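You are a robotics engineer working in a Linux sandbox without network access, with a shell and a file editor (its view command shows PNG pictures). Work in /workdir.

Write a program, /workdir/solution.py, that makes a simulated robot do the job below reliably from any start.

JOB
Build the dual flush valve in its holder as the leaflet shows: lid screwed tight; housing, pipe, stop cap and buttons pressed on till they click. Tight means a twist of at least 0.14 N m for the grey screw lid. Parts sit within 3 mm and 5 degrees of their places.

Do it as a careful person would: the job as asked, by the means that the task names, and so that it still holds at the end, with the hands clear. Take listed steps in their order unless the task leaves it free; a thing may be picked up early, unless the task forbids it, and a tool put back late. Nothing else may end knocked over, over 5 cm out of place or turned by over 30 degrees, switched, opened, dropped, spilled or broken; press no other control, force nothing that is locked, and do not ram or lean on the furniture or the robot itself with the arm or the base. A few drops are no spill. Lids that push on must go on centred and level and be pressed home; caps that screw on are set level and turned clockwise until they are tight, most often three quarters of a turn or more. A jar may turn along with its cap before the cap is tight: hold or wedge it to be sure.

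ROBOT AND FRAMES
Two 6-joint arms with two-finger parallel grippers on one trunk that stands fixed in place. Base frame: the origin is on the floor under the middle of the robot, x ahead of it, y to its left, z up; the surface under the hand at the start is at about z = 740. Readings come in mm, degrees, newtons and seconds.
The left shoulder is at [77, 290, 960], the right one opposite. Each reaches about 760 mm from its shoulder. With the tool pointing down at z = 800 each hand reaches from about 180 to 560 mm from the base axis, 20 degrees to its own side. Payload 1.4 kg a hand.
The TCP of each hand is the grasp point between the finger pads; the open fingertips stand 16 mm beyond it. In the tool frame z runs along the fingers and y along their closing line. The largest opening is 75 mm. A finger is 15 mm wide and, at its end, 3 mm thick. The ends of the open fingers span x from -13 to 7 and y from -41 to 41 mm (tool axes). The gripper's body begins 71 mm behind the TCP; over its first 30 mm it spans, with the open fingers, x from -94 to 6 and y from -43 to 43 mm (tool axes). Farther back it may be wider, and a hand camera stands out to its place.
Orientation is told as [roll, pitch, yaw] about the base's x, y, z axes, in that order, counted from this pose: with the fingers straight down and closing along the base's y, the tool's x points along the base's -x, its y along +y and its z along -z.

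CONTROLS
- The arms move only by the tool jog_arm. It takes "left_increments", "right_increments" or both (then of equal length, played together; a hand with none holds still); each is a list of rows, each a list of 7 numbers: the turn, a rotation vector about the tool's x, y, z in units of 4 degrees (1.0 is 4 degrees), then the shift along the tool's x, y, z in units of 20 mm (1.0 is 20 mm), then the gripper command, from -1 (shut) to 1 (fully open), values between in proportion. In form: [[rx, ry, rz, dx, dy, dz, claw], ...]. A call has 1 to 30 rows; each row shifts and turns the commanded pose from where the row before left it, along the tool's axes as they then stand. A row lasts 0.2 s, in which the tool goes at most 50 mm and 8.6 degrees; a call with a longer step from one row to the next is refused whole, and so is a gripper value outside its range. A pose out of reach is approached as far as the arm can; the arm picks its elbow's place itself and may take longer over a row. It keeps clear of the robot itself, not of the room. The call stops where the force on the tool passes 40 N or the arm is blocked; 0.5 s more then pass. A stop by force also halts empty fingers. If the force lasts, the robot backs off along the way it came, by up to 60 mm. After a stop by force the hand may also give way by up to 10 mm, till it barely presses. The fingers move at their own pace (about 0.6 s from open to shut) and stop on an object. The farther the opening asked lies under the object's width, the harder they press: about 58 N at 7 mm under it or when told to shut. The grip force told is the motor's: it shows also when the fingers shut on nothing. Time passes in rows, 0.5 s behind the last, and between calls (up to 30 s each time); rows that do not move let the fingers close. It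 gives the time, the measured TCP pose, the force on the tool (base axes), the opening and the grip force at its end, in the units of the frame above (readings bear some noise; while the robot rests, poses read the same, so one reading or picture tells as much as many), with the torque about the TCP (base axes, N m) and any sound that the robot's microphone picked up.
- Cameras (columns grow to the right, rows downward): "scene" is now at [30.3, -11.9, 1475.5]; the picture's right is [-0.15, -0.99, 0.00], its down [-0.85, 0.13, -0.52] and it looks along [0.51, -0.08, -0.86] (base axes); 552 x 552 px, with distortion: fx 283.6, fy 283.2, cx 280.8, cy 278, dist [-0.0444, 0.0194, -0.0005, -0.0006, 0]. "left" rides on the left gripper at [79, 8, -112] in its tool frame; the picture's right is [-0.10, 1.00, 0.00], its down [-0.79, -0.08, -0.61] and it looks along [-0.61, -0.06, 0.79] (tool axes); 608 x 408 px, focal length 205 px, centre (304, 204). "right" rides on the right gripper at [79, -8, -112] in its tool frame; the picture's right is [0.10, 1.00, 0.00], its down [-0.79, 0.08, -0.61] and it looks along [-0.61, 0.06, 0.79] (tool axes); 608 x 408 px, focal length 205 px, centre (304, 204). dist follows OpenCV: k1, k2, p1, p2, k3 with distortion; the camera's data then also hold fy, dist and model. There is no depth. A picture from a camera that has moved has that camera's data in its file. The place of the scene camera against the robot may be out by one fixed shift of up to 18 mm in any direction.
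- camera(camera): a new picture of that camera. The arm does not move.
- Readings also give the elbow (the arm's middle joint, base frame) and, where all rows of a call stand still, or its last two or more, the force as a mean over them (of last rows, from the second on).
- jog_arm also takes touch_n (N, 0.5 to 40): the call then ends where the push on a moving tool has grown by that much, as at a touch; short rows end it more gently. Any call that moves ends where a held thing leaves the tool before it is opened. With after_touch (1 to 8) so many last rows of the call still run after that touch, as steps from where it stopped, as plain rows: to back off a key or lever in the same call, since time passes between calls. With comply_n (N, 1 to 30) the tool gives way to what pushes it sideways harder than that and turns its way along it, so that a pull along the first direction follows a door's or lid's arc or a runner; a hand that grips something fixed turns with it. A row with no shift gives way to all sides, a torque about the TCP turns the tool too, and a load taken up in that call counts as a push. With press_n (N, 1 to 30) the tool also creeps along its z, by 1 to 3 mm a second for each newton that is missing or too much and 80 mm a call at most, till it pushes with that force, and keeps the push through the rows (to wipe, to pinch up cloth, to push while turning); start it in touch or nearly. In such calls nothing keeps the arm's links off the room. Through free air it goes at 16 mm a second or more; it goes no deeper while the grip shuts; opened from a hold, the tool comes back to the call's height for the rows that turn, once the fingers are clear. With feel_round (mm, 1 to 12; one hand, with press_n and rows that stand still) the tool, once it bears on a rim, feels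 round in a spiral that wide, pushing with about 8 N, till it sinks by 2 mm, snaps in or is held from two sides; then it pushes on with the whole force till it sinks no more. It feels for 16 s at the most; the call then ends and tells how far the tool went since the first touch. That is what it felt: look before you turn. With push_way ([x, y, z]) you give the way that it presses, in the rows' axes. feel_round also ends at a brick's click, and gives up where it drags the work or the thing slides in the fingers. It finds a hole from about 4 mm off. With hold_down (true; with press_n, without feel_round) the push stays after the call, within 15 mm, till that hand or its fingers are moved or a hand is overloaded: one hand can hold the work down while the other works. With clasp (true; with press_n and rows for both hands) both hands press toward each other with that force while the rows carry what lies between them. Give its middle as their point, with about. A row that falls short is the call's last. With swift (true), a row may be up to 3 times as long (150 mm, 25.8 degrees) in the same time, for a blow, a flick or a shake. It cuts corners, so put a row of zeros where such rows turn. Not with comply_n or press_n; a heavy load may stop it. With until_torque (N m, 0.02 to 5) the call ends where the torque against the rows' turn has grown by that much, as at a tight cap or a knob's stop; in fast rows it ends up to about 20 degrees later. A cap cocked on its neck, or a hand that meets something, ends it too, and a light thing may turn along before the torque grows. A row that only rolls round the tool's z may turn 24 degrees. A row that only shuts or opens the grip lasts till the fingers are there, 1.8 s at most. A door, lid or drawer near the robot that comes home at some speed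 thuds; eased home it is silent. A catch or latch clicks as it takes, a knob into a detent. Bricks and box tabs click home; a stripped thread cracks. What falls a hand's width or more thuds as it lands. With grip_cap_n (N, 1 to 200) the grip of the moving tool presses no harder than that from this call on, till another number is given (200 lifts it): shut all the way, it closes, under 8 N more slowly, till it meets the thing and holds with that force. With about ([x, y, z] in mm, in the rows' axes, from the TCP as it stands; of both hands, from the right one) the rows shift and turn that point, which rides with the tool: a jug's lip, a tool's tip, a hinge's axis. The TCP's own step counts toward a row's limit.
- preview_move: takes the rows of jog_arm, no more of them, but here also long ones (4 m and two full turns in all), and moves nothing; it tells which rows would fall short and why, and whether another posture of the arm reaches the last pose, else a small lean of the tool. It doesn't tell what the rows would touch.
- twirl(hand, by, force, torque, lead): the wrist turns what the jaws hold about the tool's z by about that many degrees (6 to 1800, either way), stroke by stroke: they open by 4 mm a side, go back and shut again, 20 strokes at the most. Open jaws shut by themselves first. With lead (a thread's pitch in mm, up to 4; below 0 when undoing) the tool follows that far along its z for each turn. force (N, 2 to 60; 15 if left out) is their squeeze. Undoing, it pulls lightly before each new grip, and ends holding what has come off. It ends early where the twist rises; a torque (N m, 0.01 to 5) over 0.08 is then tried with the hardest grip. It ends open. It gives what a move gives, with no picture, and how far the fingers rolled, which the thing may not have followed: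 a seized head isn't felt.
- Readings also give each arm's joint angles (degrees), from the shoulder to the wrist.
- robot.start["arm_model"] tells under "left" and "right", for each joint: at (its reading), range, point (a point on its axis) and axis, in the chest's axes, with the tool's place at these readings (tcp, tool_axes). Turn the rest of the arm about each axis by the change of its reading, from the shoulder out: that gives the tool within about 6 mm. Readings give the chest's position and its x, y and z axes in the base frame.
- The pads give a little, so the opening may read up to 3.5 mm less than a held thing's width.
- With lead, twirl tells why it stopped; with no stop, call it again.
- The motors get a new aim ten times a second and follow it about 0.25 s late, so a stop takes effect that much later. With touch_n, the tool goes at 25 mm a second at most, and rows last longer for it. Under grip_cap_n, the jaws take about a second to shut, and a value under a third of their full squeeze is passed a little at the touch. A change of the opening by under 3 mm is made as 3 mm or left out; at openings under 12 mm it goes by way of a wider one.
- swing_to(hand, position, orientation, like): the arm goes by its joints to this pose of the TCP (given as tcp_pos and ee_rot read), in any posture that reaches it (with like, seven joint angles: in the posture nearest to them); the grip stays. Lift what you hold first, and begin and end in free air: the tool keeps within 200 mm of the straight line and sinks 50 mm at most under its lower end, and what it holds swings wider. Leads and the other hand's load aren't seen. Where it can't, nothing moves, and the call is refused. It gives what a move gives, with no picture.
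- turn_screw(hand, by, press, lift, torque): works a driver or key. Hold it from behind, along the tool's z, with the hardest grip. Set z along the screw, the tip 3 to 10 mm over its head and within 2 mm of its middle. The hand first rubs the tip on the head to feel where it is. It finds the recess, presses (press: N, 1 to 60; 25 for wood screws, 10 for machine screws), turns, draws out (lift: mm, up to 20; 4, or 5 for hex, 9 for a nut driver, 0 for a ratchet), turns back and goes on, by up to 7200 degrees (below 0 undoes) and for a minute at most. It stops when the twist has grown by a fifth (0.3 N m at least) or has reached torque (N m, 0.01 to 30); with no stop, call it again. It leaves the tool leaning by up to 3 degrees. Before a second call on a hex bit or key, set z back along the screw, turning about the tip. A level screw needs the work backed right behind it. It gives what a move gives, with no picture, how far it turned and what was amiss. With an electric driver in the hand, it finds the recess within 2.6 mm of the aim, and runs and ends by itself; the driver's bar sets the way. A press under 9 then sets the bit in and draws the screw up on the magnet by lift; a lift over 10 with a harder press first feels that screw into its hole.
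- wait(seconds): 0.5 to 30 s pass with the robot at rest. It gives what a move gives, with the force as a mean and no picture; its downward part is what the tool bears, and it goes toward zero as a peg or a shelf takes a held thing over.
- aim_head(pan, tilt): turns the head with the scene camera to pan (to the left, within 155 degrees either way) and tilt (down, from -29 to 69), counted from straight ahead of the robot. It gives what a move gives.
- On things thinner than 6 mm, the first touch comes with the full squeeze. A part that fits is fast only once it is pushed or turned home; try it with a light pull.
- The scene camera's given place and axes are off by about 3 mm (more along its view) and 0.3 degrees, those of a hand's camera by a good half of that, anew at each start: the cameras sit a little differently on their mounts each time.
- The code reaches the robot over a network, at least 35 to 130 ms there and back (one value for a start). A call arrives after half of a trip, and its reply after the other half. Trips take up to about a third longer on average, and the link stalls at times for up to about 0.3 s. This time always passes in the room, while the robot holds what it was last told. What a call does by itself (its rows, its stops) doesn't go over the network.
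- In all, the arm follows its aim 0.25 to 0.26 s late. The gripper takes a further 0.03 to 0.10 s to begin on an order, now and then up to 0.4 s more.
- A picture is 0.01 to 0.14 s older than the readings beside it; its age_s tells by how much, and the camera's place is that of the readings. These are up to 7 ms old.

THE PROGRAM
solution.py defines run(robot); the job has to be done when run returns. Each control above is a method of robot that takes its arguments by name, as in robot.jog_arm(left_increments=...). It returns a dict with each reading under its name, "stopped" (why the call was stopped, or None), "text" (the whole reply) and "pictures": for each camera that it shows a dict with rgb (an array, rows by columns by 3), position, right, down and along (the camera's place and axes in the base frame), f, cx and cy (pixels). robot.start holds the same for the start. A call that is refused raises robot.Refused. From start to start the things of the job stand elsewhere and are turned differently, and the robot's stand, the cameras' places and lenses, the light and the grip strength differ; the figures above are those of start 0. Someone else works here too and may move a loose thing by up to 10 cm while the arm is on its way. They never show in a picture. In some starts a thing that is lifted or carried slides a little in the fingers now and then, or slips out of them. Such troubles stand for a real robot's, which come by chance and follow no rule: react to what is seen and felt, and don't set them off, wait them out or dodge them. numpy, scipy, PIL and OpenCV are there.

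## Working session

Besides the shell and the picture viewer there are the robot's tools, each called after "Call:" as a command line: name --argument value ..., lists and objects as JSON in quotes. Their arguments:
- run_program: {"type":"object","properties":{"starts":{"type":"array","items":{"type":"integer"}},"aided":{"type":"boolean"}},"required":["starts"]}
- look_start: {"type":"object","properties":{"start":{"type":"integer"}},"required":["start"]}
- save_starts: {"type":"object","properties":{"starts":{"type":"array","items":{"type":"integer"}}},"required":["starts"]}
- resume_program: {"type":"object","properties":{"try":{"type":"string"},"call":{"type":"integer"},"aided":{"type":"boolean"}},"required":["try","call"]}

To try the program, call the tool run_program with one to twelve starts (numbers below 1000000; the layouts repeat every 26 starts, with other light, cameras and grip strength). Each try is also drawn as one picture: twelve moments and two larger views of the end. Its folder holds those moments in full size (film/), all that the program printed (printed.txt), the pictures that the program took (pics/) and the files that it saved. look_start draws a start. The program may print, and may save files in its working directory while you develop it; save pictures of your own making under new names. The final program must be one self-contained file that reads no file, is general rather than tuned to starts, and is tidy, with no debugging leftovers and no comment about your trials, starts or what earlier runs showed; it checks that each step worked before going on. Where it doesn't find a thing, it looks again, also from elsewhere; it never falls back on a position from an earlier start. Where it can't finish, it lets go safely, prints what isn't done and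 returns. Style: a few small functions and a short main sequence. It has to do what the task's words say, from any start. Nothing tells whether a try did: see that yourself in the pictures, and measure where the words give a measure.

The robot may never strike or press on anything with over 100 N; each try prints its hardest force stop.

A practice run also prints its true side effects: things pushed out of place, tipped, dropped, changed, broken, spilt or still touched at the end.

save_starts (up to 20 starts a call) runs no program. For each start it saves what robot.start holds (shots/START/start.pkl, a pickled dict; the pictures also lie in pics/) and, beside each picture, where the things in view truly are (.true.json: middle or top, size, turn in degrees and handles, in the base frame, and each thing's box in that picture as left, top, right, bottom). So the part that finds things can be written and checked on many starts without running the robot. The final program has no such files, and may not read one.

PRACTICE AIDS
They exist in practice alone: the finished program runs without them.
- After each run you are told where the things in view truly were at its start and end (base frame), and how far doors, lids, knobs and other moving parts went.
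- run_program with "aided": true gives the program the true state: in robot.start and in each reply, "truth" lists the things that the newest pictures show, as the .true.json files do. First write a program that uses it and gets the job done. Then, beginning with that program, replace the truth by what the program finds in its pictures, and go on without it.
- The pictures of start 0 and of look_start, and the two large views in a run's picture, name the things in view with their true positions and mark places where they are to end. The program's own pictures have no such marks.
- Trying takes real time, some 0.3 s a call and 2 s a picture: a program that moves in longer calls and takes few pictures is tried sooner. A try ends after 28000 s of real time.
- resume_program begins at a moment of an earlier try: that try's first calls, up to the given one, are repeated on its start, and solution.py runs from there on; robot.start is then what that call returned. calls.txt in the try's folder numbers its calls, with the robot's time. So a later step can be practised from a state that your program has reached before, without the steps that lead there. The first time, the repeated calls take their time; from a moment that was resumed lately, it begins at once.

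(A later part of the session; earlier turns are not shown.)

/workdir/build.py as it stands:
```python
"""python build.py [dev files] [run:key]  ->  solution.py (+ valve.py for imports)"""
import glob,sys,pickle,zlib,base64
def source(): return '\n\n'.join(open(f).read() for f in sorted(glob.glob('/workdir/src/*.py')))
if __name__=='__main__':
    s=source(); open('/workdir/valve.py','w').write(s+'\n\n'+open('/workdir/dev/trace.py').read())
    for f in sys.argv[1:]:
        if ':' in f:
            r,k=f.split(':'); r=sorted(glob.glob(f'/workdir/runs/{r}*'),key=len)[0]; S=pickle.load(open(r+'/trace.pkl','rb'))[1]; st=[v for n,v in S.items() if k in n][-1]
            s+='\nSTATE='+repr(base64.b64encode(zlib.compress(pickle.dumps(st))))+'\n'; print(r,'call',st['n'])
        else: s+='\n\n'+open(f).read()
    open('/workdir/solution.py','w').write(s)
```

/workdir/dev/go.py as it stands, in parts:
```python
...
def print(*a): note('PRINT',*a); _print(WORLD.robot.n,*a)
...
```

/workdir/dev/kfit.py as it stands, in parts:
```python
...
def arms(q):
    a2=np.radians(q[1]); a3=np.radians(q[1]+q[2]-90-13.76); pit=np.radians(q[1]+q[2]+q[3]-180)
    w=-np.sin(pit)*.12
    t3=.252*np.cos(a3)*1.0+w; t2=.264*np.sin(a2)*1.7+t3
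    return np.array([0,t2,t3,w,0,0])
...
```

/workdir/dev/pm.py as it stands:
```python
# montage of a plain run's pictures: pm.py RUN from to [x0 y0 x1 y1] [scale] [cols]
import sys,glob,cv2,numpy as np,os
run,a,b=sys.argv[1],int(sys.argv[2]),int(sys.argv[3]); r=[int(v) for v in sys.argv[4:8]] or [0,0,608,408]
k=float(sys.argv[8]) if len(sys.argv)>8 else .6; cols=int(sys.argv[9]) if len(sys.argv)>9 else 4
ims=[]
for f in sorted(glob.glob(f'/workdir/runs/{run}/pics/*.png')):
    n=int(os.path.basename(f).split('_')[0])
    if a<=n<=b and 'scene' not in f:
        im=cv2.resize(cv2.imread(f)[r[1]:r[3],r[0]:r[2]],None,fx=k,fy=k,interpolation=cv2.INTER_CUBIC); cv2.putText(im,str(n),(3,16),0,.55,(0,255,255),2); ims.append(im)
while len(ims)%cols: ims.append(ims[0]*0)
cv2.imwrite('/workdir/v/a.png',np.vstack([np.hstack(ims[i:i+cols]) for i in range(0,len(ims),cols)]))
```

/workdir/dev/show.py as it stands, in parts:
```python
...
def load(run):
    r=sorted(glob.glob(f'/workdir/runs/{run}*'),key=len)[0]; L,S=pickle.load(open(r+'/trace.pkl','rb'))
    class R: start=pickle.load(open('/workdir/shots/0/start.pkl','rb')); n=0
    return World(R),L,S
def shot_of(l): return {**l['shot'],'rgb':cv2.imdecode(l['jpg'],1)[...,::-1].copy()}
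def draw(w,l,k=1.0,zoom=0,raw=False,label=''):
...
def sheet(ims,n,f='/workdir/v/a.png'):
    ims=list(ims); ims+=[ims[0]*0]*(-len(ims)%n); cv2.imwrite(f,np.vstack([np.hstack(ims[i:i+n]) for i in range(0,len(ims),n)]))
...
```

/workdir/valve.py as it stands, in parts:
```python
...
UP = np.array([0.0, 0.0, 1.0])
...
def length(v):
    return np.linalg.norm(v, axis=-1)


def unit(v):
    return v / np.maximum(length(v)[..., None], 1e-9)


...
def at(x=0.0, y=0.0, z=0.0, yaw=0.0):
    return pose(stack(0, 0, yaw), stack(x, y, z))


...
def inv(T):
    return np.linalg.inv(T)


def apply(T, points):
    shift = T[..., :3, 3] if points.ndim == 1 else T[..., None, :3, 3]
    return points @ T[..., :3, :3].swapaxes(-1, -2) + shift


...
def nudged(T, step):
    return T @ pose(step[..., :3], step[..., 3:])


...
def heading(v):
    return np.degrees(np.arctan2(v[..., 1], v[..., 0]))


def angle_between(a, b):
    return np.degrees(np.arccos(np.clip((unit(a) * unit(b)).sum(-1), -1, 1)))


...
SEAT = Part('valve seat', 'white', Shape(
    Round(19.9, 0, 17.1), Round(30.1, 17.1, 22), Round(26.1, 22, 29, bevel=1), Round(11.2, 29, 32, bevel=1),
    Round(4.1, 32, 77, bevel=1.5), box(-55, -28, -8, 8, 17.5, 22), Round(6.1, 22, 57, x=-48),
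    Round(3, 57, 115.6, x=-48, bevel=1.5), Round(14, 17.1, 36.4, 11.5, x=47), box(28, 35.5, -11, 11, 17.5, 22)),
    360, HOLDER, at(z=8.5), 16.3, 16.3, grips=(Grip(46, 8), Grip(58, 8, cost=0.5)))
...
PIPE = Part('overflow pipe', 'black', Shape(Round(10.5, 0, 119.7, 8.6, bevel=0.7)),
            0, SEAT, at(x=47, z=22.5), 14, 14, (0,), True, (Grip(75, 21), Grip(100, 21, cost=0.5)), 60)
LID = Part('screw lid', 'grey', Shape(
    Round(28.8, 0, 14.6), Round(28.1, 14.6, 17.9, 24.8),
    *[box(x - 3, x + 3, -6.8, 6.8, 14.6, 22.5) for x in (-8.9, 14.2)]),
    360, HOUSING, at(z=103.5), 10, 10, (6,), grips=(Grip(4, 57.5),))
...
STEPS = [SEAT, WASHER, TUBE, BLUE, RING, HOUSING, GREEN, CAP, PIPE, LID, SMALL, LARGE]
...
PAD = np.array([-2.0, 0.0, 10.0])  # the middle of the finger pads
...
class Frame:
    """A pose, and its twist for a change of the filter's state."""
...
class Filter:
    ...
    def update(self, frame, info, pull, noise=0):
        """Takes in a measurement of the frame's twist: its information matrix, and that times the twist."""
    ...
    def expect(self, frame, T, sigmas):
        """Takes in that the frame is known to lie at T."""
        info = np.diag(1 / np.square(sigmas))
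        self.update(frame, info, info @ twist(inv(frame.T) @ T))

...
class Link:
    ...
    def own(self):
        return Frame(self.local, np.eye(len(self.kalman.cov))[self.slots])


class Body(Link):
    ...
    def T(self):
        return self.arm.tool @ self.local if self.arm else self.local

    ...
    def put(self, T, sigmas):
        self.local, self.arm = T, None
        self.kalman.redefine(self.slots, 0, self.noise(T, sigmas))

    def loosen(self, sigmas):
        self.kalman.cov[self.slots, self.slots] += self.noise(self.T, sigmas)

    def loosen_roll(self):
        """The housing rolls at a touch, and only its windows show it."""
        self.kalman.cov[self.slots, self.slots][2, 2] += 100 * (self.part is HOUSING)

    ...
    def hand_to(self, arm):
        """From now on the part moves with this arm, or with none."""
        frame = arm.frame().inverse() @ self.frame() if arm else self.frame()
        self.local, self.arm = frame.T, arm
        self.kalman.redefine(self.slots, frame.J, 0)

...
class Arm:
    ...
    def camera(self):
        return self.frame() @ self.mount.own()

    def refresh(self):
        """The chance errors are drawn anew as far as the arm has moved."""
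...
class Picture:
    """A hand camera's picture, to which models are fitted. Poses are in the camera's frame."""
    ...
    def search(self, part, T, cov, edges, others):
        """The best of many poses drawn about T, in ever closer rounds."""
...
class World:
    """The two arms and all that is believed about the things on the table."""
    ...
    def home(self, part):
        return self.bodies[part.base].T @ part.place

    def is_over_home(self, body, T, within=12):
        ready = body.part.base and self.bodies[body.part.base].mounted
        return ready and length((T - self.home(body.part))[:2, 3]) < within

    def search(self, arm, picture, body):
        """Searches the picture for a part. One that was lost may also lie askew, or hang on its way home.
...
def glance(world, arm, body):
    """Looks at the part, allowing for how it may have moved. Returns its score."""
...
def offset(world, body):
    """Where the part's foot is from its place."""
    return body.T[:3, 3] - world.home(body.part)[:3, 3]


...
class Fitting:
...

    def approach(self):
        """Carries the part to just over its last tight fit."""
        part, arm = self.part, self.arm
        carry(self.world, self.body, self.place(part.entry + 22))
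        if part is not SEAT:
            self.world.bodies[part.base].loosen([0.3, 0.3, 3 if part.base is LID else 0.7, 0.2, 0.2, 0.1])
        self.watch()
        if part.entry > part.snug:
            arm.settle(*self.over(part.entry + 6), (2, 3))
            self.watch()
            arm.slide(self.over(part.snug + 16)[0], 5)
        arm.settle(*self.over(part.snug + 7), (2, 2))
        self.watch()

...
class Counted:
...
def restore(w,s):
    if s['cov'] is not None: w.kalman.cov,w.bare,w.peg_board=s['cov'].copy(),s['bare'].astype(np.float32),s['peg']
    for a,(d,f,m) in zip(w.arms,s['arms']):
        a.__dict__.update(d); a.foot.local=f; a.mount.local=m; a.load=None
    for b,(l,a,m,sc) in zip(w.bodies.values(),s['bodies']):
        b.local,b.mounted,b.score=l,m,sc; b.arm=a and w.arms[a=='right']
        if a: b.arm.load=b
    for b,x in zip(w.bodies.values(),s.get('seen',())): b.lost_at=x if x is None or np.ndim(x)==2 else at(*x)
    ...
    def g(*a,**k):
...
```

```bash
cd /workdir && python build.py >/dev/null && cat dev/show.py | head -60; for r in 039_start100 039_start102 034_start74 034_start76; do awk '/== state large/,0' runs/$r/trace.txt | cut -c1-175 | sed 's/  */ /g' | grep "look\|plan" | grep -B2 -A2 -m1 " off " ; echo; done
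```

```text
"""python dev/show.py RUN i j k ... [-z]: overlays of a traced try's looks -> v/a.png (-z: zoom on the handled part, -r: raw beside)"""
import sys,glob; sys.path.insert(0,'/workdir')
from valve import *
import valve
def load(run):
    r=sorted(glob.glob(f'/workdir/runs/{run}*'),key=len)[0]; L,S=pickle.load(open(r+'/trace.pkl','rb'))
    class R: start=pickle.load(open('/workdir/shots/0/start.pkl','rb')); n=0
    return World(R),L,S
def shot_of(l): return {**l['shot'],'rgb':cv2.imdecode(l['jpg'],1)[...,::-1].copy()}
def draw(w,l,k=1.0,zoom=0,raw=False,label=''):
    restore(w,l['state']); a=w.arms[l['arm']=='right']; shot=shot_of(l); pic=Picture(shot,a); cam=a.tool@a.mount.local
    im=cv2.resize(shot['rgb'][...,::-1],None,fx=k,fy=k,interpolation=cv2.INTER_CUBIC)
    for b in [] if raw else w.known():
        e=pic.edges(b.shape,inv(cam)@b.T,w.others([b],cam))
        for u,o in zip(e.pixels,e.outer):
            if o or k>2: cv2.circle(im,tuple(int(x) for x in ((u+.5)*k-.5)*16),8,(0,255,0) if o else (255,0,255),-1,cv2.LINE_AA,4)
        s=l['scores'].get(b.part.name)
        if len(e.pixels) and not zoom: cv2.putText(im,b.part.name.replace('valve ','')[:5]+(' %.2f'%s if s is not None else ''),tuple(int(x*k) for x in e.pixels.max(0)),0,.4,(255,255,255),1,cv2.LINE_AA)
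    if zoom:
        b=[b for b in w.known() if b.part.name==l['body']]
        c=pic.project(apply(inv(cam),b[0].T[:3,3])) if b else np.array([304,180])
        im=cv2.getRectSubPix(im,(zoom,zoom),tuple(float(x) for x in np.clip(c,60,[548,348])*k))
    im=im[::-1,::-1].copy() if zoom else im
    cv2.putText(im,label,(3,14),0,.5,(0,255,255),1,cv2.LINE_AA); return im
def sheet(ims,n,f='/workdir/v/a.png'):
    ims=list(ims); ims+=[ims[0]*0]*(-len(ims)%n); cv2.imwrite(f,np.vstack([np.hstack(ims[i:i+n]) for i in range(0,len(ims),n)]))
if __name__=='__main__':
    w,L,S=load(sys.argv[1]); ids=[j for a in sys.argv[2:] if a[0]!='-' for j in (range(int(a.split('-')[0]),int(a.split('-')[-1])+1))]
    raws=(True,False) if '-r' in sys.argv else (True,) if '-R' in sys.argv else (False,)
    if '-z' in sys.argv: sheet([draw(w,L[i-1],2.6,400,r,str(i)) for i in ids for r in raws],min(4,len(ids)*len(raws)))
    else: sheet([draw(w,L[i-1],1 if len(ids)>2 else 1.5,0,r,str(i)) for i in ids for r in raws],min(3,len(ids)*len(raws)))
787 p175 look large button 0.75 base None gap 64 err [-7. 3.4 3.9] true [363.0, -3.0, 748.0] 0 -1.00
790 p176 look large button 0.76 base None gap 47 err [-6.6 3.2 3.1] true [360.0, -5.0, 781.0] 1 -1.00
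792 p177 look large button 0.80 base 0.72 gap 47 off [-1.9 0.1 29.4] err [-5. 3.9 0.3] true [495.0, -89.0, 930.0] 1 -91.00
796 p178 look large button 0.73 base 0.70 gap 47 off [ 0.4 1.2 15.5] err [-6.1 3.9 0.5] true [498.0, -88.0, 916.0] 2 -90.00
803 p179 look large button 0.68 base 0.80 gap 47 off [ 0.6 -0.3 11.8] err [-5.9 4.4 0.8] true [498.0, -90.0, 912.0] 2 -90.00

611 p149 look large button 0.52 base None gap 64 err [-1.7 2.7 3.9] true [358.0, -19.0, 748.0] 0 0.00
614 p150 look large button 0.65 base None gap 47 err [-2.3 2.4 3.3] true [357.0, -21.0, 780.0] 1 0.00
616 p151 look large button 0.60 base 0.66 gap 47 JUMP 3.87 off [-1.9 -1. 27.6] err [-1.1 1.4 0.1] true [495.0, -90.0, 928.0] 2 -91.00
618 p152 look large button 0.62 base 0.64 gap 47 off [-0.9 -1.5 13. ] err [-2.3 0.7 -0.3] true [497.0, -90.0, 914.0] 2 -91.00
626 p153 look large button 0.61 base 0.73 gap 47 off [0.6 0.4 8.5] err [-2. 1.4 -0.7] true [498.0, -89.0, 910.0] 3 -91.00

620 p147 look large button 0.66 base None gap 64 err [2.3 4.2 3.9] true [354.0, -3.0, 748.0] 0 0.00
623 p148 look large button 0.72 base None gap 47 err [3. 4.3 3.7] true [351.0, -6.0, 781.0] 1 -1.00
625 p149 look large button 0.74 base 0.72 gap 47 JUMP 3.37 off [-0.5 -1.8 26.6] err [3.2 4.1 0.4] true [497.0, -91.0, 927.0] 1 -91.00
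628 p150 look large button 0.70 base 0.74 gap 47 off [ 1. -0. 15.7] err [2.4 3.7 0.6] true [499.0, -89.0, 916.0] 1 -91.00
634 p151 look large button 0.68 base 0.63 gap 47 off [ 0.7 0.1 10.3] err [3.1 3.8 0.3] true [498.0, -89.0, 911.0] 1 -91.00

685 p157 look large button 0.78 base None gap 64 err [3.4 9.4 3.9] true [353.0, -11.0, 748.0] 0 -1.00
688 p158 look large button 0.67 base None gap 47 err [3.6 9.4 3.8] true [352.0, -13.0, 781.0] 1 -1.00
690 p159 look large button 0.81 base 0.79 gap 47 off [-2.1 -3.6 24.2] err [4.1 9.3 1.7] true [495.0, -92.0, 923.0] 1 -90.00
693 p160 look large button 0.72 base 0.75 gap 47 off [ 0.4 0.5 14.7] err [ 3.2 10.1 0.4] true [498.0, -89.0, 915.0] 1 -90.00
703 p161 look large button 0.75 base 0.82 gap 47 off [ 1.9 0.7 13. ] err [3.6 9.2 0.7] true [499.0, -88.0, 913.0] 1 -90.00
```

```bash
cd /workdir && cat > /tmp/z.py <<'E'
import sys; sys.path.insert(0,'/workdir/dev'); sys.path.insert(0,'/workdir')
from show import *
ims=[]
for run,ids in (('039_start100',(176,177)),('039_start102',(150,151)),('034_start74',(148,149))):
    w,L,S=load(run)
    for i in ids:
        for raw in (True,False):
            im=draw(w,L[i-1],5,400,raw,f'{run[-3:]} {i}'); ims.append(im)
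sheet(ims,4)
E
python /tmp/z.py
```

```text
(no output)
```

View /workdir/v/a.png

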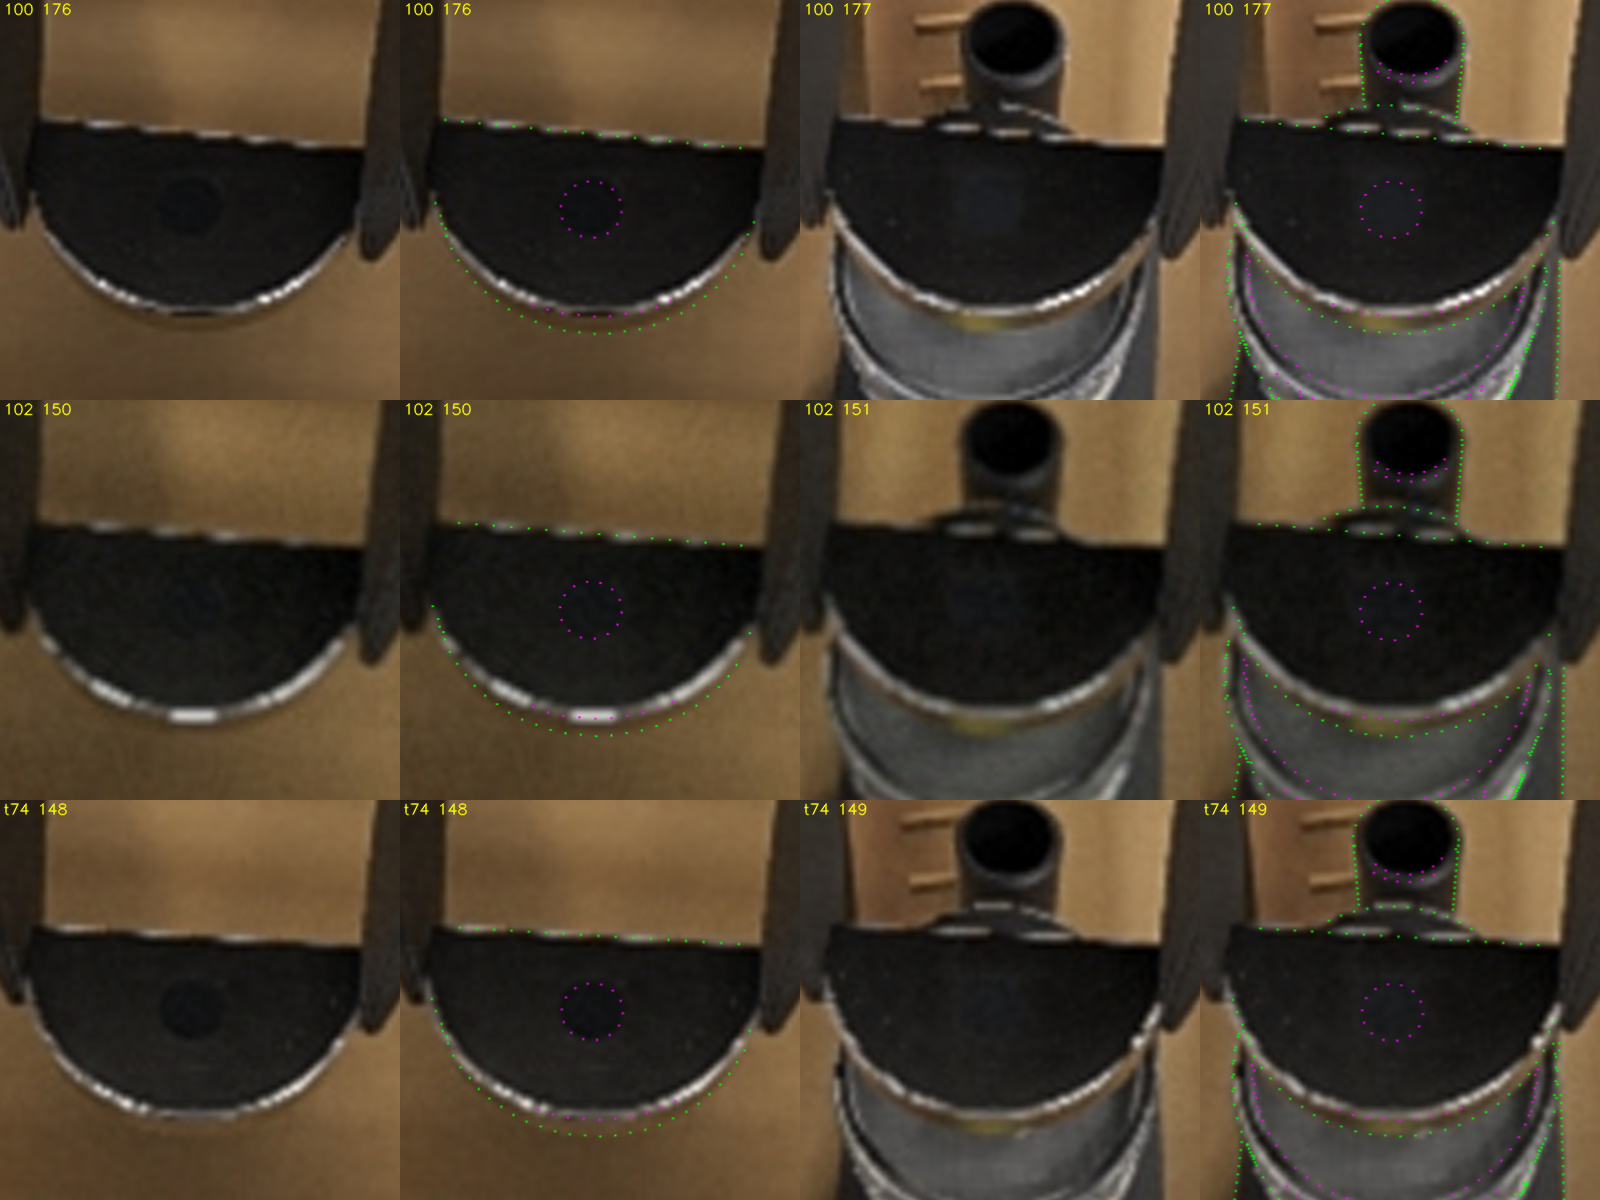

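```bash
cd /workdir && python dev/pm.py 043_start124 381 518 275 70 345 150 3.7 6; grep -n "" runs/043_start124/calls.txt | sed -n '336,378p' | cut -d: -f2 | tr '\n' ';'
```

```text
336 736.9 s jog_arm;337 738.9 s jog_arm;338 739.0 s camera;339 744.4 s jog_arm;340 744.5 s camera;341 747.7 s jog_arm;342 750.3 s jog_arm;343 750.4 s camera;344 753.5 s jog_arm;345 756.2 s jog_arm;346 758.8 s jog_arm;347 761.4 s jog_arm;348 764.0 s jog_arm;349 766.6 s jog_arm;350 769.2 s jog_arm;351 769.3 s camera;352 772.5 s jog_arm;353 775.1 s jog_arm;354 777.7 s jog_arm;355 777.7 s camera;356 780.9 s jog_arm;357 783.5 s jog_arm;358 786.1 s jog_arm;359 788.7 s jog_arm;360 791.3 s jog_arm;361 793.9 s jog_arm;362 794.0 s camera;363 795.7 s jog_arm;364 797.1 s jog_arm;365 797.2 s camera;366 800.6 s jog_arm;367 803.1 s jog_arm;368 805.8 s jog_arm;369 808.3 s jog_arm;370 810.9 s jog_arm;371 813.5 s jog_arm;372 816.1 s jog_arm;373 818.7 s jog_arm;374 821.3 s jog_arm;375 821.4 s camera;376 824.6 s jog_arm;377 827.2 s jog_arm;378 829.8 s jog_arm;
```

View /workdir/v/a.png

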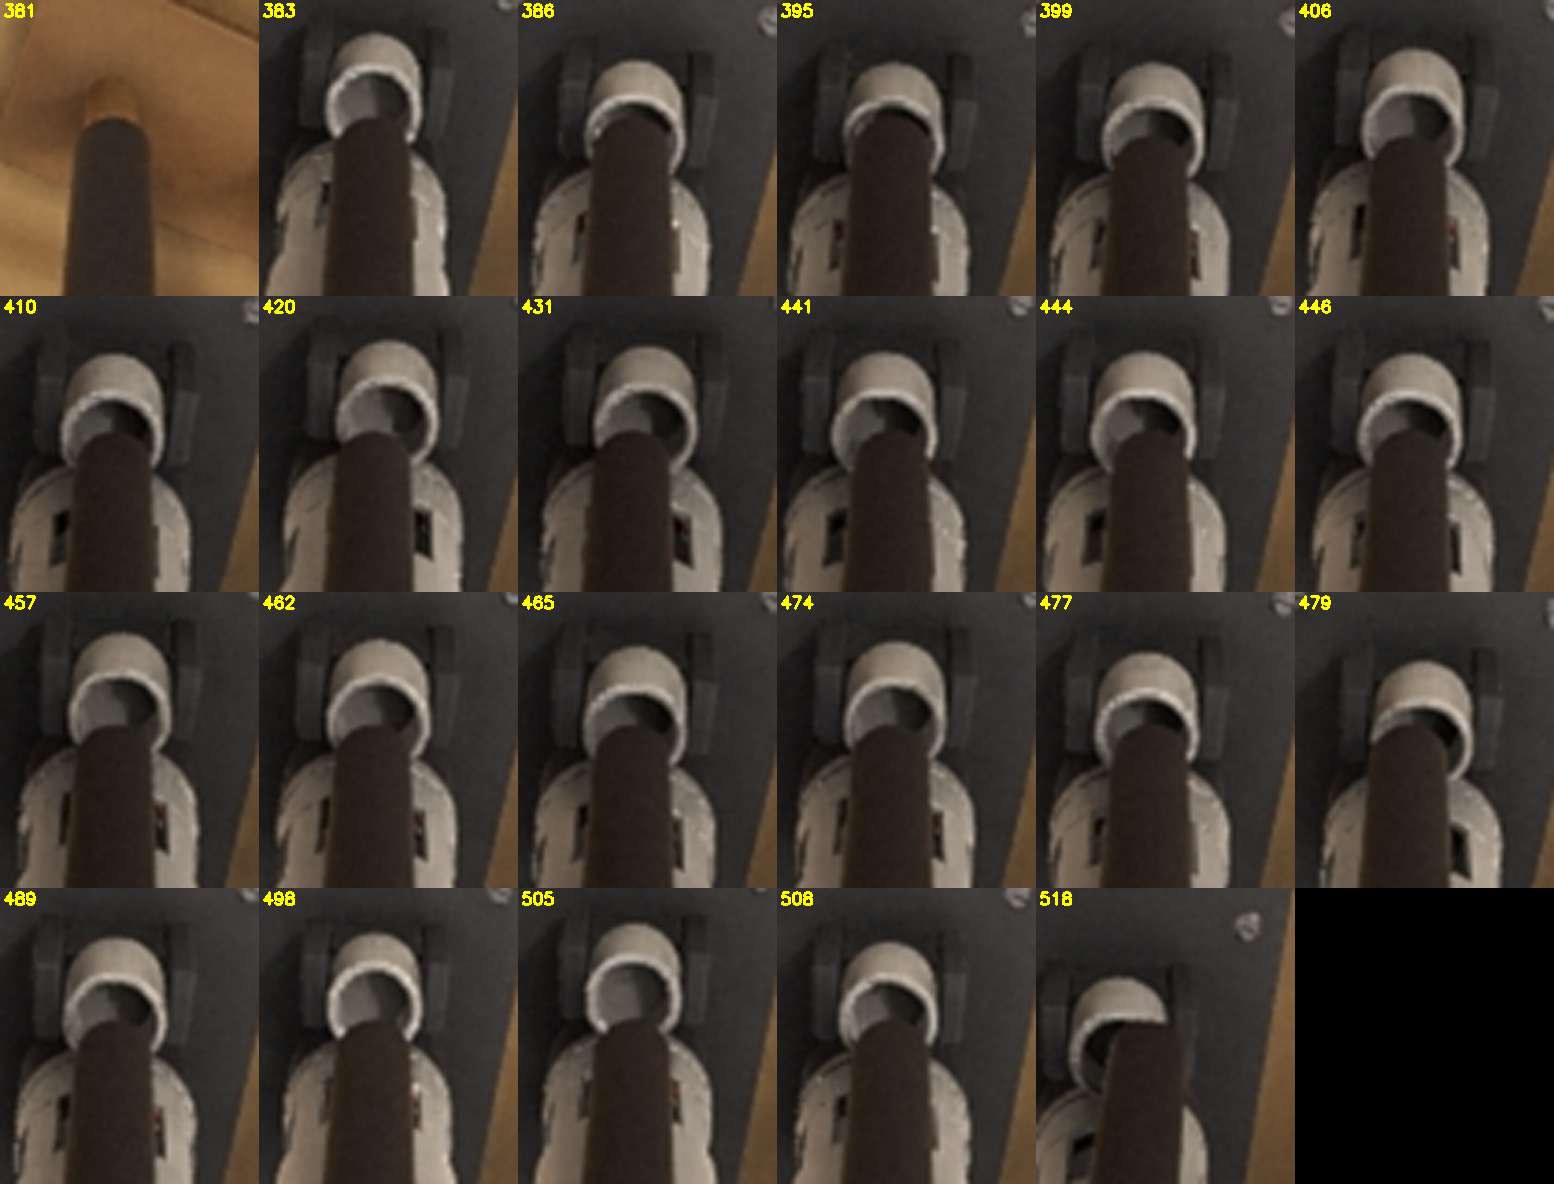

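```bash
cd /workdir && cat > dev/redo.py <<'E'
"""Replays the looks of one part's step from its saved state, with the filter's steps between them emulated."""
import sys; sys.path.insert(0,'/workdir/dev'); sys.path.insert(0,'/workdir')
from show import *
np.set_printoptions(suppress=True,precision=1,linewidth=200)
def arms_only(w,s):
    for a,(d,f,m) in zip(w.arms,s['arms']): a.__dict__.update({k:d[k] for k in ('q','gap','way','opening')})
def redo(run,part,before=None,after=None,loaded=None):
    w,L,S=loaded or load(run)
    if part.name not in S: return
    restore(w,S[part.name]); b=w.bodies[part]; k=list(w.bodies).index(part); ids=[i for i,l in enumerate(L) if l['body']==part.name and l['state']['n']>S[part.name]['n']]
    was_over=False; last=None
    for i in ids:
        l=L[i]; local,held,_,_=l['state']['bodies'][k]; a=w.arms[l['arm']=='right']
        if l['seek'] or local is None or not b.known: return
        if held and not b.arm:
            b.hand_to(a); a.load=b; b.loosen([2,1,3,.25,3,.25]); T=inv(b.local)
            pads=at(*apply(T,PAD),heading(T[:3,1])-90); off=np.array([0,0,0.]) 
            grip=min(part.grips,key=lambda g:abs(g.width-l['state']['arms'][l['arm']=='right'][0]['gap']))
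            tool=inv(local); pads=at(*apply(tool,PAD),heading(tool[:3,1])-90)
            w.kalman.expect(b.own()@Frame(pads,0),inv(tool)@pads,[.6,99,99,99,.4,99])
            arms_only(w,l['state']); b.loosen([.7,1,.7,.1,.1,.7]); was_over=False
        elif b.arm and not held:
            if was_over: return
            a.load=None; b.put(local,[.3,.3,3,2,2,.4])
        arms_only(w,l['state'])
        if b.arm and not was_over and last is not None and last[1] and length(a.q-last[0])>1:
            b.loosen([.5,1,.5,.1,.1,1.2]); b.loosen_roll()
            if w.is_over_home(b,b.T,15):
                was_over=True; (before or (lambda *a:0))(w,b,l,i,'approach')
                if part is not SEAT: w.bodies[part.base].loosen(LOOSE(part))
        last=(a.q.copy(),b.arm)
        a.refresh(); pic=Picture(shot_of(l),a); w.shoot=lambda arm:pic
        (before or (lambda *a:0))(w,b,l,i,was_over)
        sc=glance(w,a,b); (after or (lambda *a:0))(w,b,l,i,was_over,sc)
def LOOSE(part): return [.3,.3,3 if part.base is LID else .7,.2,.2,.1]
if __name__=='__main__':
    part=[p for p in STEPS if p.name==sys.argv[1]][0]; tr=World.track; ON=[0]
    def track(w,arm,pic,body,doubt):
        b=w.bodies[part]; o,c=offset(w,b),arm.tool[:3,3]; r=tr(w,arm,pic,body,doubt)
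        if ON[0] and r: print('     ',body.part.name.ljust(14),'%.2f'%r,'offset',offset(w,b)-o,'tool',arm.tool[:3,3]-c)
        return r
    World.track=track
    def before(w,b,l,i,over): ON[0]=over is True and ON.append(0) is None and len(ON)<4
    def after(w,b,l,i,over,sc): print(i+1,'%.2f'%(sc or 0),offset(w,b),'err',b.centre-l['truth'][part.name]['centre'])
    for run in sys.argv[2:]: del ON[1:]; print(run); redo(run,part,before,after)
E
python dev/redo.py "large button" 039_start100 034_start74
```

```text
039_start100Traceback (most recent call last):
  File "/workdir/dev/redo.py", line 45, in <module>
    for run in sys.argv[2:]: del ON[1:]; print(run); redo(run,part,before,after)
                                                     ~~~~^^^^^^^^^^^^^^^^^^^^^^^
  File "/workdir/dev/redo.py", line 34, in redo
    sc=glance(w,a,b); (after or (lambda *a:0))(w,b,l,i,was_over,sc)
  File "/workdir/valve.py", line 1558, in glance
    return world.look(arm, doubts={body: doubt})[body]
           ~~~~~~~~~~^^^^^^^^^^^^^^^^^^^^^^^^^^^
  File "/workdir/valve.py", line 2022, in look
    ok,jpg=cv2.imencode('.jpg',w.robot.last['pictures'][arm.name]['rgb'][...,::-1],[1,97,cv2.IMWRITE_JPEG_SAMPLING_FACTOR,cv2.IMWRITE_JPEG_SAMPLING_FACTOR_444])
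                               ^^^^^^^^^^^^
AttributeError: type object 'R' has no attribute 'last'
```

```bash
cd /workdir && sed -i 's/^def arms_only/World.look=valve._look\ndef arms_only/' dev/redo.py && python dev/redo.py "large button" 039_start100 034_start74
```

```text
039_start100
168 0.86 [-115.1  314.6 -148.4] err [-9.2  3.7  4.3]
169 0.80 [-115.1  314.6 -148.4] err [-9.2  3.7  4.3]
170 0.84 [-115.1  314.6 -148.4] err [-9.2  3.7  4.3]
171 0.85 [-117.5  313.7 -114.2] err [-9.4  3.   3.7]
172 0.87 [-131.4   93.6 -113.9] err [-6.4  3.3  4.1]
173 0.82 [-125.5   95.7 -148.9] err [-6.7  3.4  3.9]
174 0.77 [-125.6   95.7 -148.9] err [-6.8  3.5  3.9]
175 0.73 [-125.7   95.8 -148.9] err [-7.   3.5  3.9]
176 0.75 [-128.5   93.2 -116.8] err [-6.7  3.2  3.1]
      holder         0.98 offset [-0.5 -0.8 -0.6] tool [-0.4 -0.7 -0.6]
      housing        0.78 offset [ 0.1  0.1 -0.3] tool [ 0.1  0.1 -0.3]
      overflow pipe  0.93 offset [ 0.1 -0.  -0. ] tool [ 0.1 -0.  -0. ]
      screw lid      0.72 offset [ 0.4  0.3 -0.3] tool [ 0.1  0.1 -0.2]
      large button   0.82 offset [-0.1 -0.  -0.5] tool [-0. -0. -0.]
      small button   0.75 offset [ 0. -0.  0.] tool [ 0. -0.  0.]
      green float    0.87 offset [-0.  0.  0.] tool [-0.1  0.   0. ]
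      stop cap       0.98 offset [-0.  0.  0.] tool [-0.  0.  0.]
177 0.82 [-1.9  0.2 29.5] err [-5.1  4.   0.5]
      holder         0.99 offset [-0.2 -0.2 -0.2] tool [-0.1 -0.2 -0.2]
      housing        0.84 offset [ 0.  -0.  -0.2] tool [ 0.  -0.  -0.2]
      overflow pipe  0.97 offset [ 0. -0. -0.] tool [ 0. -0. -0.]
      screw lid      0.69 offset [ 0.   0.3 -0.2] tool [-0.   0.2 -0.2]
      large button   0.73 offset [-0.1 -0.1 -0.1] tool [-0. -0.  0.]
      small button   0.79 offset [-0.  -0.   0.2] tool [-0.  -0.   0.2]
      green float    0.83 offset [-0.  0.  0.] tool [-0.  0.  0.]
      stop cap       1.00 offset [-0.   0.1  0.1] tool [-0.   0.1  0.1]
178 0.73 [ 0.3  1.2 15.6] err [-6.1  4.   0.6]
179 0.69 [ 0.6 -0.2 11.9] err [-5.9  4.4  0.9]
180 0.62 [0.4 0.4 9.9] err [-6.1  4.  -0.1]
181 0.72 [0.1 1.4 5.1] err [-6.3  4.7  0.5]
182 0.68 [ 0.6  1.9 13. ] err [-6.   4.4  1.1]
183 0.70 [ 3.9  0.8 13.4] err [-5.8  4.3  0.5]
184 0.65 [ 0.3  0.4 10.4] err [-6.2  3.8  0.5]
185 0.75 [ 0.3 -0.1  4. ] err [-6.2  4.3  0.2]
034_start74
140 0.85 [-112.8  315.5 -148.3] err [1.6 4.6 4.4]
141 0.79 [-112.8  315.5 -148.3] err [1.6 4.6 4.4]
142 0.82 [-112.8  315.5 -148.3] err [1.5 4.6 4.4]
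143 0.86 [-111.9  315.3 -112.5] err [2.6 3.5 4.3]
144 0.82 [-138.5   91.9 -111.7] err [3.  3.6 4.4]
145 0.84 [-133.7   96.3 -148.9] err [2.5 4.4 3.9]
146 0.84 [-133.8   96.4 -148.9] err [2.4 4.4 3.9]
147 0.65 [-133.9   96.3 -148.9] err [2.4 4.4 3.9]
148 0.71 [-136.2   93.4 -116.4] err [3.1 4.4 3.5]
      holder         0.97 offset [-0.3 -1.2 -0.6] tool [-0.2 -1.1 -0.6]
      housing        0.83 offset [ 0.  -0.  -0.2] tool [ 0.  -0.  -0.2]
      overflow pipe  0.97 offset [ 0.1 -0.  -0.1] tool [ 0.1 -0.1 -0.1]
      screw lid      0.72 offset [ 0.   0.4 -0.2] tool [-0.   0.2 -0.2]
      large button   0.74 offset [-0.2 -0.  -0.9] tool [-0. -0.  0.]
      small button   0.90 offset [-0.  -0.   0.1] tool [-0.  -0.   0.1]
      green float    0.85 offset [-0.   0.1  0.1] tool [-0.1  0.1  0.1]
      stop cap       0.71 offset [-0. -0. -0.] tool [-0.1 -0.   0. ]
149 0.74 [-0.5 -1.9 26.3] err [3.2 4.  0.2]
      holder         0.97 offset [-0.4 -0.4 -0.5] tool [-0.3 -0.4 -0.5]
      housing        0.78 offset [-0. -0. -0.] tool [-0.  0. -0.]
      overflow pipe  0.90 offset [ 0.1 -0.  -0.1] tool [ 0.1 -0.  -0.1]
      screw lid      0.73 offset [-0.   0.3 -0.2] tool [-0.   0.2 -0.1]
      large button   0.68 offset [-0.1 -0.1 -0.1] tool [-0. -0.  0.]
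      small button   0.73 offset [-0.   0.   0.1] tool [-0.  -0.   0.1]
      green float    0.83 offset [-0.  0.  0.] tool [-0.1  0.1  0. ]
      stop cap       0.84 offset [-0. -0. -0.] tool [-0.1 -0.  -0. ]
150 0.68 [ 1.  -0.1 15.5] err [2.4 3.6 0.4]
151 0.66 [ 0.7  0.  10.1] err [3.1 3.7 0. ]
152 0.76 [-0.4 -0.1  3.9] err [ 2.1  3.5 -0.1]
```

```bash
cd /workdir && cat > dev/entry.py <<'E'
# believed/true height over the place at each check after a dip or a wiggle
import re,glob,sys,collections
FINAL={'small button':898,'large button':898,'overflow pipe':831,'stop cap':862,'screw lid':886,'housing':828}
R=collections.defaultdict(list)
for pat in sys.argv[1:]:
  for f in sorted(glob.glob(f'/workdir/runs/{pat}_*/trace.txt')):
    prev=[]
    for l in open(f):
        w=l.split()
        if len(w)<3: continue
        m=re.search(r'look (.*?) (\d\.\d+|None) .* off \[(.*?)\] err .* true \[(.*?)\] (\d+)',l)
        if m and m[1] in FINAL and (prev[-2:]==['dip','slide'] or prev[-1]=='wiggle'):
            R[m[1]].append((float(m[4].split(',')[2])-FINAL[m[1]],float(m[3].split()[2]),int(m[5])))
        prev.append(w[2])
for k,v in R.items():
    print(k); d=collections.defaultdict(list)
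    for t,b,tilt in v: d[t].append(b)
    for t in sorted(d): print('   true',t,':',*sorted(d[t]))
E
python dev/entry.py 029 034 039 042
```

```text
housing
   true 1.0 : 0.9 0.9 1.0 1.1 1.2 1.2 1.3 1.3 1.4 1.4 1.4 1.5 1.5 1.5 1.5 1.5 1.6 1.6 1.6 1.6 1.6 1.7 1.7 1.7 1.7 1.7 1.8 1.8 1.8 1.8 1.9 1.9 1.9 1.9 1.9 3.1
   true 2.0 : 1.6 1.7 1.9 1.9 2.1 3.1 3.5 3.5
   true 6.0 : 5.7
   true 7.0 : 7.1 7.2 7.6 7.7 7.7 7.8 8.0 8.0 8.1 8.1 8.2 8.4 9.8
   true 8.0 : 8.0 8.0 8.0 8.2 8.2 8.3 8.3 8.4 8.6 8.8 8.9
stop cap
   true 1.0 : -1.2 -0.9 -0.7 -0.5 -0.3 -0.2 -0.2 -0.1 -0.1 -0.0 -0.0 0.1 0.2 0.2 0.2 0.3 0.3 0.4 0.4 0.4 0.5 0.6 0.7 0.7 0.8 0.9 1.0 1.0 1.3 1.4
   true 2.0 : -0.0 0.3 0.3 0.4 0.5 0.6 0.7 0.8 0.9 1.0 1.2 1.8 2.0
   true 3.0 : 0.4
   true 7.0 : 6.5 6.6
overflow pipe
   true 1.0 : 0.7 2.3 5.3
   true 2.0 : 1.3 2.1 3.8
   true 3.0 : 2.7 3.2 3.2 3.5 3.7 4.0 4.8
   true 4.0 : 3.6 3.9 3.9 4.0 4.2 4.2 4.4 4.4 4.8
   true 5.0 : 3.5 3.8 4.3 4.4 4.5 4.7 5.1 5.2 5.3 5.4 5.4 5.9
   true 6.0 : 4.5 5.1 5.3 5.5
   true 7.0 : 4.8 5.0 5.1
   true 8.0 : 5.7
   true 9.0 : 9.2
   true 14.0 : 11.2 11.5 11.8 15.1 15.1 15.4
screw lid
   true 6.0 : 4.4 4.7 4.7 4.8 4.8 4.9 5.0 5.1 5.1 5.2 5.2 5.3 5.4 5.4 5.4 5.5 5.5 5.6 5.6 5.7 5.7 5.7 5.7 5.7 5.7 5.8 5.8 5.8 5.9 5.9 6.0 6.1 6.1 6.2 6.2 6.2 6.3 6.5 6.7 7.3
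   true 7.0 : 7.0
   true 8.0 : 6.2 6.6
   true 10.0 : 8.3
small button
   true 1.0 : 0.6 0.9 0.9 0.9 1.0 1.0 1.1 1.1 1.2 1.2 1.2 1.2 1.4 1.4 1.5 1.5 1.6 1.6 1.6 1.7 1.7 1.7 1.8 1.8 1.8 1.9 1.9 1.9 1.9 1.9 1.9 1.9 1.9 2.0 2.0 2.1 2.2 2.2 2.3 2.3 2.4 2.5 2.9
   true 7.0 : 6.4 7.1 7.7 7.9
   true 8.0 : 8.1 8.2 8.3 8.6 8.6 9.0 10.5
   true 9.0 : 8.4 8.7 9.5 9.8 10.9
large button
   true 1.0 : -0.7 0.2 0.2 0.2 0.3 0.3 0.5 0.7 0.8 0.9 1.0 1.0 1.0 1.1 1.1 1.2 1.2 1.3 1.3 1.4 1.4 1.6 1.6 1.6 1.7 1.7 1.7 1.8 1.9 2.0 2.0 2.5 6.8
   true 2.0 : 0.5 1.2
   true 3.0 : 2.0 4.2
   true 5.0 : 2.6 3.2 4.4
   true 6.0 : 6.4
   true 7.0 : 1.6 3.9 3.9 4.2 5.1 5.2 5.3 5.7 6.0 6.1 6.3 6.4 6.4 6.9 7.8 7.8
   true 8.0 : 5.0 5.5 5.9 6.0 6.1 6.9 7.4 7.7 8.3 8.4 8.4 8.7 9.4
   true 9.0 : 5.8 5.8 5.9 6.2 6.4 8.0 8.5 8.7 8.8 8.9 9.0 9.0 9.0 9.1 9.1 9.1 9.3 9.5 9.7 9.7 10.9
   true 10.0 : 9.1 9.1 9.2 9.3 9.7
   true 11.0 : 8.0 11.3
```

```bash
cd /workdir && cat > dev/bias.py <<'E'
# believed offset while a held part is truly in its fit (so truly ~0), in the part's home frame and in the pads' frame
import sys,glob,os; sys.path.insert(0,'/workdir/dev'); sys.path.insert(0,'/workdir')
from show import *
np.set_printoptions(suppress=True,precision=2,linewidth=200)
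FINAL={'small button':898,'large button':898,'overflow pipe':831,'stop cap':862,'screw lid':892,'housing':828}
R={k:[] for k in FINAL}
for run in sys.argv[1:]:
    w,L,S=load(run); done=set()
    for i,l in enumerate(L):
        if l['body'] not in FINAL or l['body'] in done: continue
        part=[p for p in STEPS if p.name==l['body']][0]; restore(w,l['state']); b=w.bodies[part]
        if not(b.known and b.arm and w.is_over_home(b,b.T,6)): continue
        t=l['truth'][part.name]; z=t['centre'][2]-FINAL[part.name]
        if z>(7 if part is PIPE else 2): continue
        done.add(part.name); H=w.home(part); o=offset(w,b); P=b.arm.pads
        sight=unit(b.T[:3,3]-b.arm.camera().T[:3,3]); yaw=(heading(b.T[:3,0])-heading(H[:3,0])+45)%90-45
        R[part.name].append((run,*(o@H[:3,:3])[:2],*(o@P[:3,:3])[:2]*np.sign(P[:3,0]@sight),o[2]-z-(6 if part is LID else 0),yaw,angle_between(sight,-UP),b.arm.side,b.arm.gap))
for k,v in R.items():
    a=np.array([x[1:] for x in v]); print(k,len(a),'mean',a.mean(0),'sd',a.std(0))
pickle.dump(R,open('/tmp/bias.pkl','wb'))
for x in R['large button']: print(x[0],np.array(x[1:]))
E
python dev/bias.py $(ls runs | grep -E '^(034|039|042)')
```

```text
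small button 34 mean [ 0.07  0.24  0.24 -0.05  0.7  -0.09 45.84 -0.24 16.82] sd [0.19 0.71 0.71 0.19 0.53 0.24 7.71 0.97 0.12]
large button 27 mean [ 0.12 -0.09  0.59  0.05  0.26 -0.02 43.51 -0.19 47.3 ] sd [ 0.9   0.33  0.68  0.35  1.28  0.22 13.1   0.98  0.18]
overflow pipe 32 mean [  0.43  -0.04  -0.41   0.05  -0.04 -11.05  30.46  -1.    20.77] sd [0.68 0.49 0.67 0.5  1.17 9.16 5.85 0.   0.16]
stop cap 34 mean [-0.01  0.05 -0.02  0.01 -0.96 -8.85 37.61 -0.47 14.83] sd [ 0.4   0.52  0.44  0.49  0.62 15.91 11.92  0.88  0.11]
screw lid 34 mean [-0.06 -0.05 -0.04  0.11 -0.4  -0.01 46.25 -0.24 56.96] sd [ 0.43  0.65  0.63  0.46  0.58  0.21 15.13  0.97  0.08]
housing 35 mean [-0.   -0.15 -0.4   0.07  0.59  0.04 44.18 -0.14 56.35] sd [ 1.03  0.8   1.22  0.26  0.47  0.26 12.85  0.99  0.32]
034_start55 [-0.37 -0.5   0.34  0.48  0.61  0.24 53.85  1.   47.4 ]
034_start69 [ 0.13  0.13  0.12  0.14  0.62 -0.4  44.8  -1.   47.5 ]
034_start70 [ 0.96 -0.    0.96  0.   -0.51 -0.25 40.46 -1.   47.2 ]
034_start71 [-0.33 -0.28 -0.32 -0.29  0.23  0.32 32.03 -1.   47.3 ]
034_start72 [ 0.47 -0.15 -0.47  0.13  0.42  0.18 15.87 -1.   47.6 ]
034_start73 [ 0.64  0.35  0.63  0.34 -0.23  0.14 30.64 -1.   47.5 ]
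034_start75 [ 0.53  0.19  0.53  0.21 -0.75  0.04 29.04  1.   47.5 ]
034_start76 [-0.21  0.1   0.22 -0.1  -1.75  0.05 21.87 -1.   47.4 ]
034_start77 [ 0.3   0.45 -0.31 -0.44  0.61 -0.33 38.03  1.   47.2 ]
034_start82 [ 0.11 -0.13 -0.13  0.1   0.99  0.18 53.72  1.   47.  ]
034_start94 [-0.45  0.04  0.45 -0.04 -0.83 -0.07 29.99 -1.   47.2 ]
039_start101 [ 0.8  -0.25  0.79 -0.27 -0.69  0.25 27.69  1.   47.4 ]
039_start103 [ 0.73 -0.06  0.73 -0.08  0.02  0.29 45.17 -1.   47.2 ]
039_start104 [ 0.76 -0.22  0.76 -0.21  0.05  0.12 45.49 -1.   46.9 ]
039_start105 [ 0.87 -0.2   0.86 -0.21  0.35 -0.07 45.41 -1.   47.3 ]
039_start106 [ 0.9  -0.42 -0.91  0.43  0.75 -0.01 42.34 -1.   47.4 ]
039_start107 [-0.01  0.11 -0.02 -0.12  0.96  0.22 47.71  1.   47.2 ]
039_start108 [-0.62  0.08  0.61 -0.09  0.28 -0.26 46.29  1.   47.  ]
039_start110 [ 1.25 -0.36  1.25 -0.37  0.1   0.21 44.83 -1.   47.1 ]
042_start112 [ 1.09 -0.17  1.09 -0.15 -0.27 -0.2  45.95 -1.   47.4 ]
042_start113 [-1.91 -0.19  1.91  0.26  0.27 -0.06 66.76  1.   47.4 ]
042_start114 [-1.6  -1.36  1.58  1.42  0.69 -0.38 66.07  1.   47.1 ]
042_start115 [-0.26 -0.07  0.28  0.07  0.74 -0.08 58.49  1.   47.5 ]
042_start117 [-0.99  0.1   1.   -0.04  5.78 -0.12 72.68  1.   47.4 ]
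042_start121 [ 0.78  0.09  0.77  0.08  0.14 -0.14 44.83 -1.   47.4 ]
042_start122 [ 1.52  0.19  1.5   0.19 -0.1  -0.41 46.62 -1.   47.1 ]
042_start123 [-1.81  0.03  1.8  -0.11 -1.48 -0.1  38.1  -1.   47.5 ]
```

```bash
cd /workdir && cat > dev/perturb.py <<'E'
# how well a made-up slide in the fingers is caught by the approach's looks
import sys; sys.path.insert(0,'/workdir/dev')
from redo import *
part=[p for p in STEPS if p.name==sys.argv[1]][0]; extra=eval(sys.argv[2])
class Stop(Exception): pass
def trial(loaded,kick):
    out=[]
    def before(w,b,l,i,over):
        if over=='approach':
            P=b.arm.pads; b.local=inv(b.arm.tool)@nudged(P,np.array(kick,float))@inv(P)@b.T; b.loosen(extra)
    def after(w,b,l,i,over,sc):
        if over:
            out.append(offset(w,b))
            if len(out)==3: raise Stop
    try: redo(None,part,before,after,loaded)
    except Stop: pass
    return out[-1] if out else np.full(3,np.nan)
E=[]
for run in sys.argv[3:]:
    loaded=load(run); e0=extra; extra=np.zeros(6); ref=trial(loaded,np.zeros(6)); extra=e0
    e=[trial(loaded,k)-ref for k in ([0]*6,[0,3.5,0,0,0,0],[0,-3.5,0,0,0,0],[0,0,0,0,0,-4],[0,3,0,0,0,-4])]
    E.append([length(x) for x in e]); print(run,*['%.1f'%x for x in E[-1]],flush=True)
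print('mean',np.nanmean(E,0),'over 2 mm',(np.array(E)>2).sum(0))
E
R="039_start101 039_start102 039_start103 039_start104 039_start105 039_start106 039_start107 042_start112 042_start114 042_start115 042_start116 042_start120"
time (python dev/perturb.py "overflow pipe" "[0,0,0,0,0,0]" $R > /tmp/r1.txt 2>&1 & python dev/perturb.py "overflow pipe" "[0,2.5,0,0,0,2]" $R > /tmp/r2.txt 2>&1; wait); paste /tmp/r1.txt /tmp/r2.txt
```

```text
039_start101 0.0 1.6 1.4 1.0 0.9	039_start101 0.1 0.4 0.5 0.6 0.4
039_start102 0.0 1.0 7.3 3.6 15.2	039_start102 1.0 1.4 0.1 0.0 0.1
039_start103 0.0 3.6 4.6 1.5 3.6	039_start103 0.1 0.2 0.4 0.7 0.8
039_start104 0.0 4.9 5.0 1.5 3.7	039_start104 0.1 0.4 0.5 0.6 0.8
039_start105 0.0 3.4 6.6 2.5 19.5	039_start105 0.2 0.5 6.3 0.7 0.6
039_start106 0.0 1.5 5.4 0.9 1.9	039_start106 0.1 0.5 3.8 0.6 0.6
039_start107 0.0 2.1 6.4 2.6 19.2	039_start107 0.1 0.3 0.3 0.9 0.6
042_start112 0.0 1.3 5.9 3.1 15.9	042_start112 0.4 0.7 0.0 0.2 0.2
042_start114 0.0 2.8 2.3 1.5 0.9	042_start114 0.8 0.8 1.4 1.5 1.0
042_start115 0.0 2.0 2.2 0.7 1.9	042_start115 0.1 0.5 0.4 0.7 0.8
042_start116 0.0 1.4 4.3 4.3 19.4	042_start116 0.1 0.4 0.3 0.6 0.6
042_start120 0.0 1.9 6.6 2.9 4.1	042_start120 0.2 2.9 0.7 1.2 0.9
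mean [0.  2.3 4.8 2.2 8.8] over 2 mm [ 0  5 11  6  8]	mean [0.3 0.8 1.2 0.7 0.6] over 2 mm [0 1 2 0 0]
real	4m7.712s
user	8m7.771s
sys	0m2.954s
```

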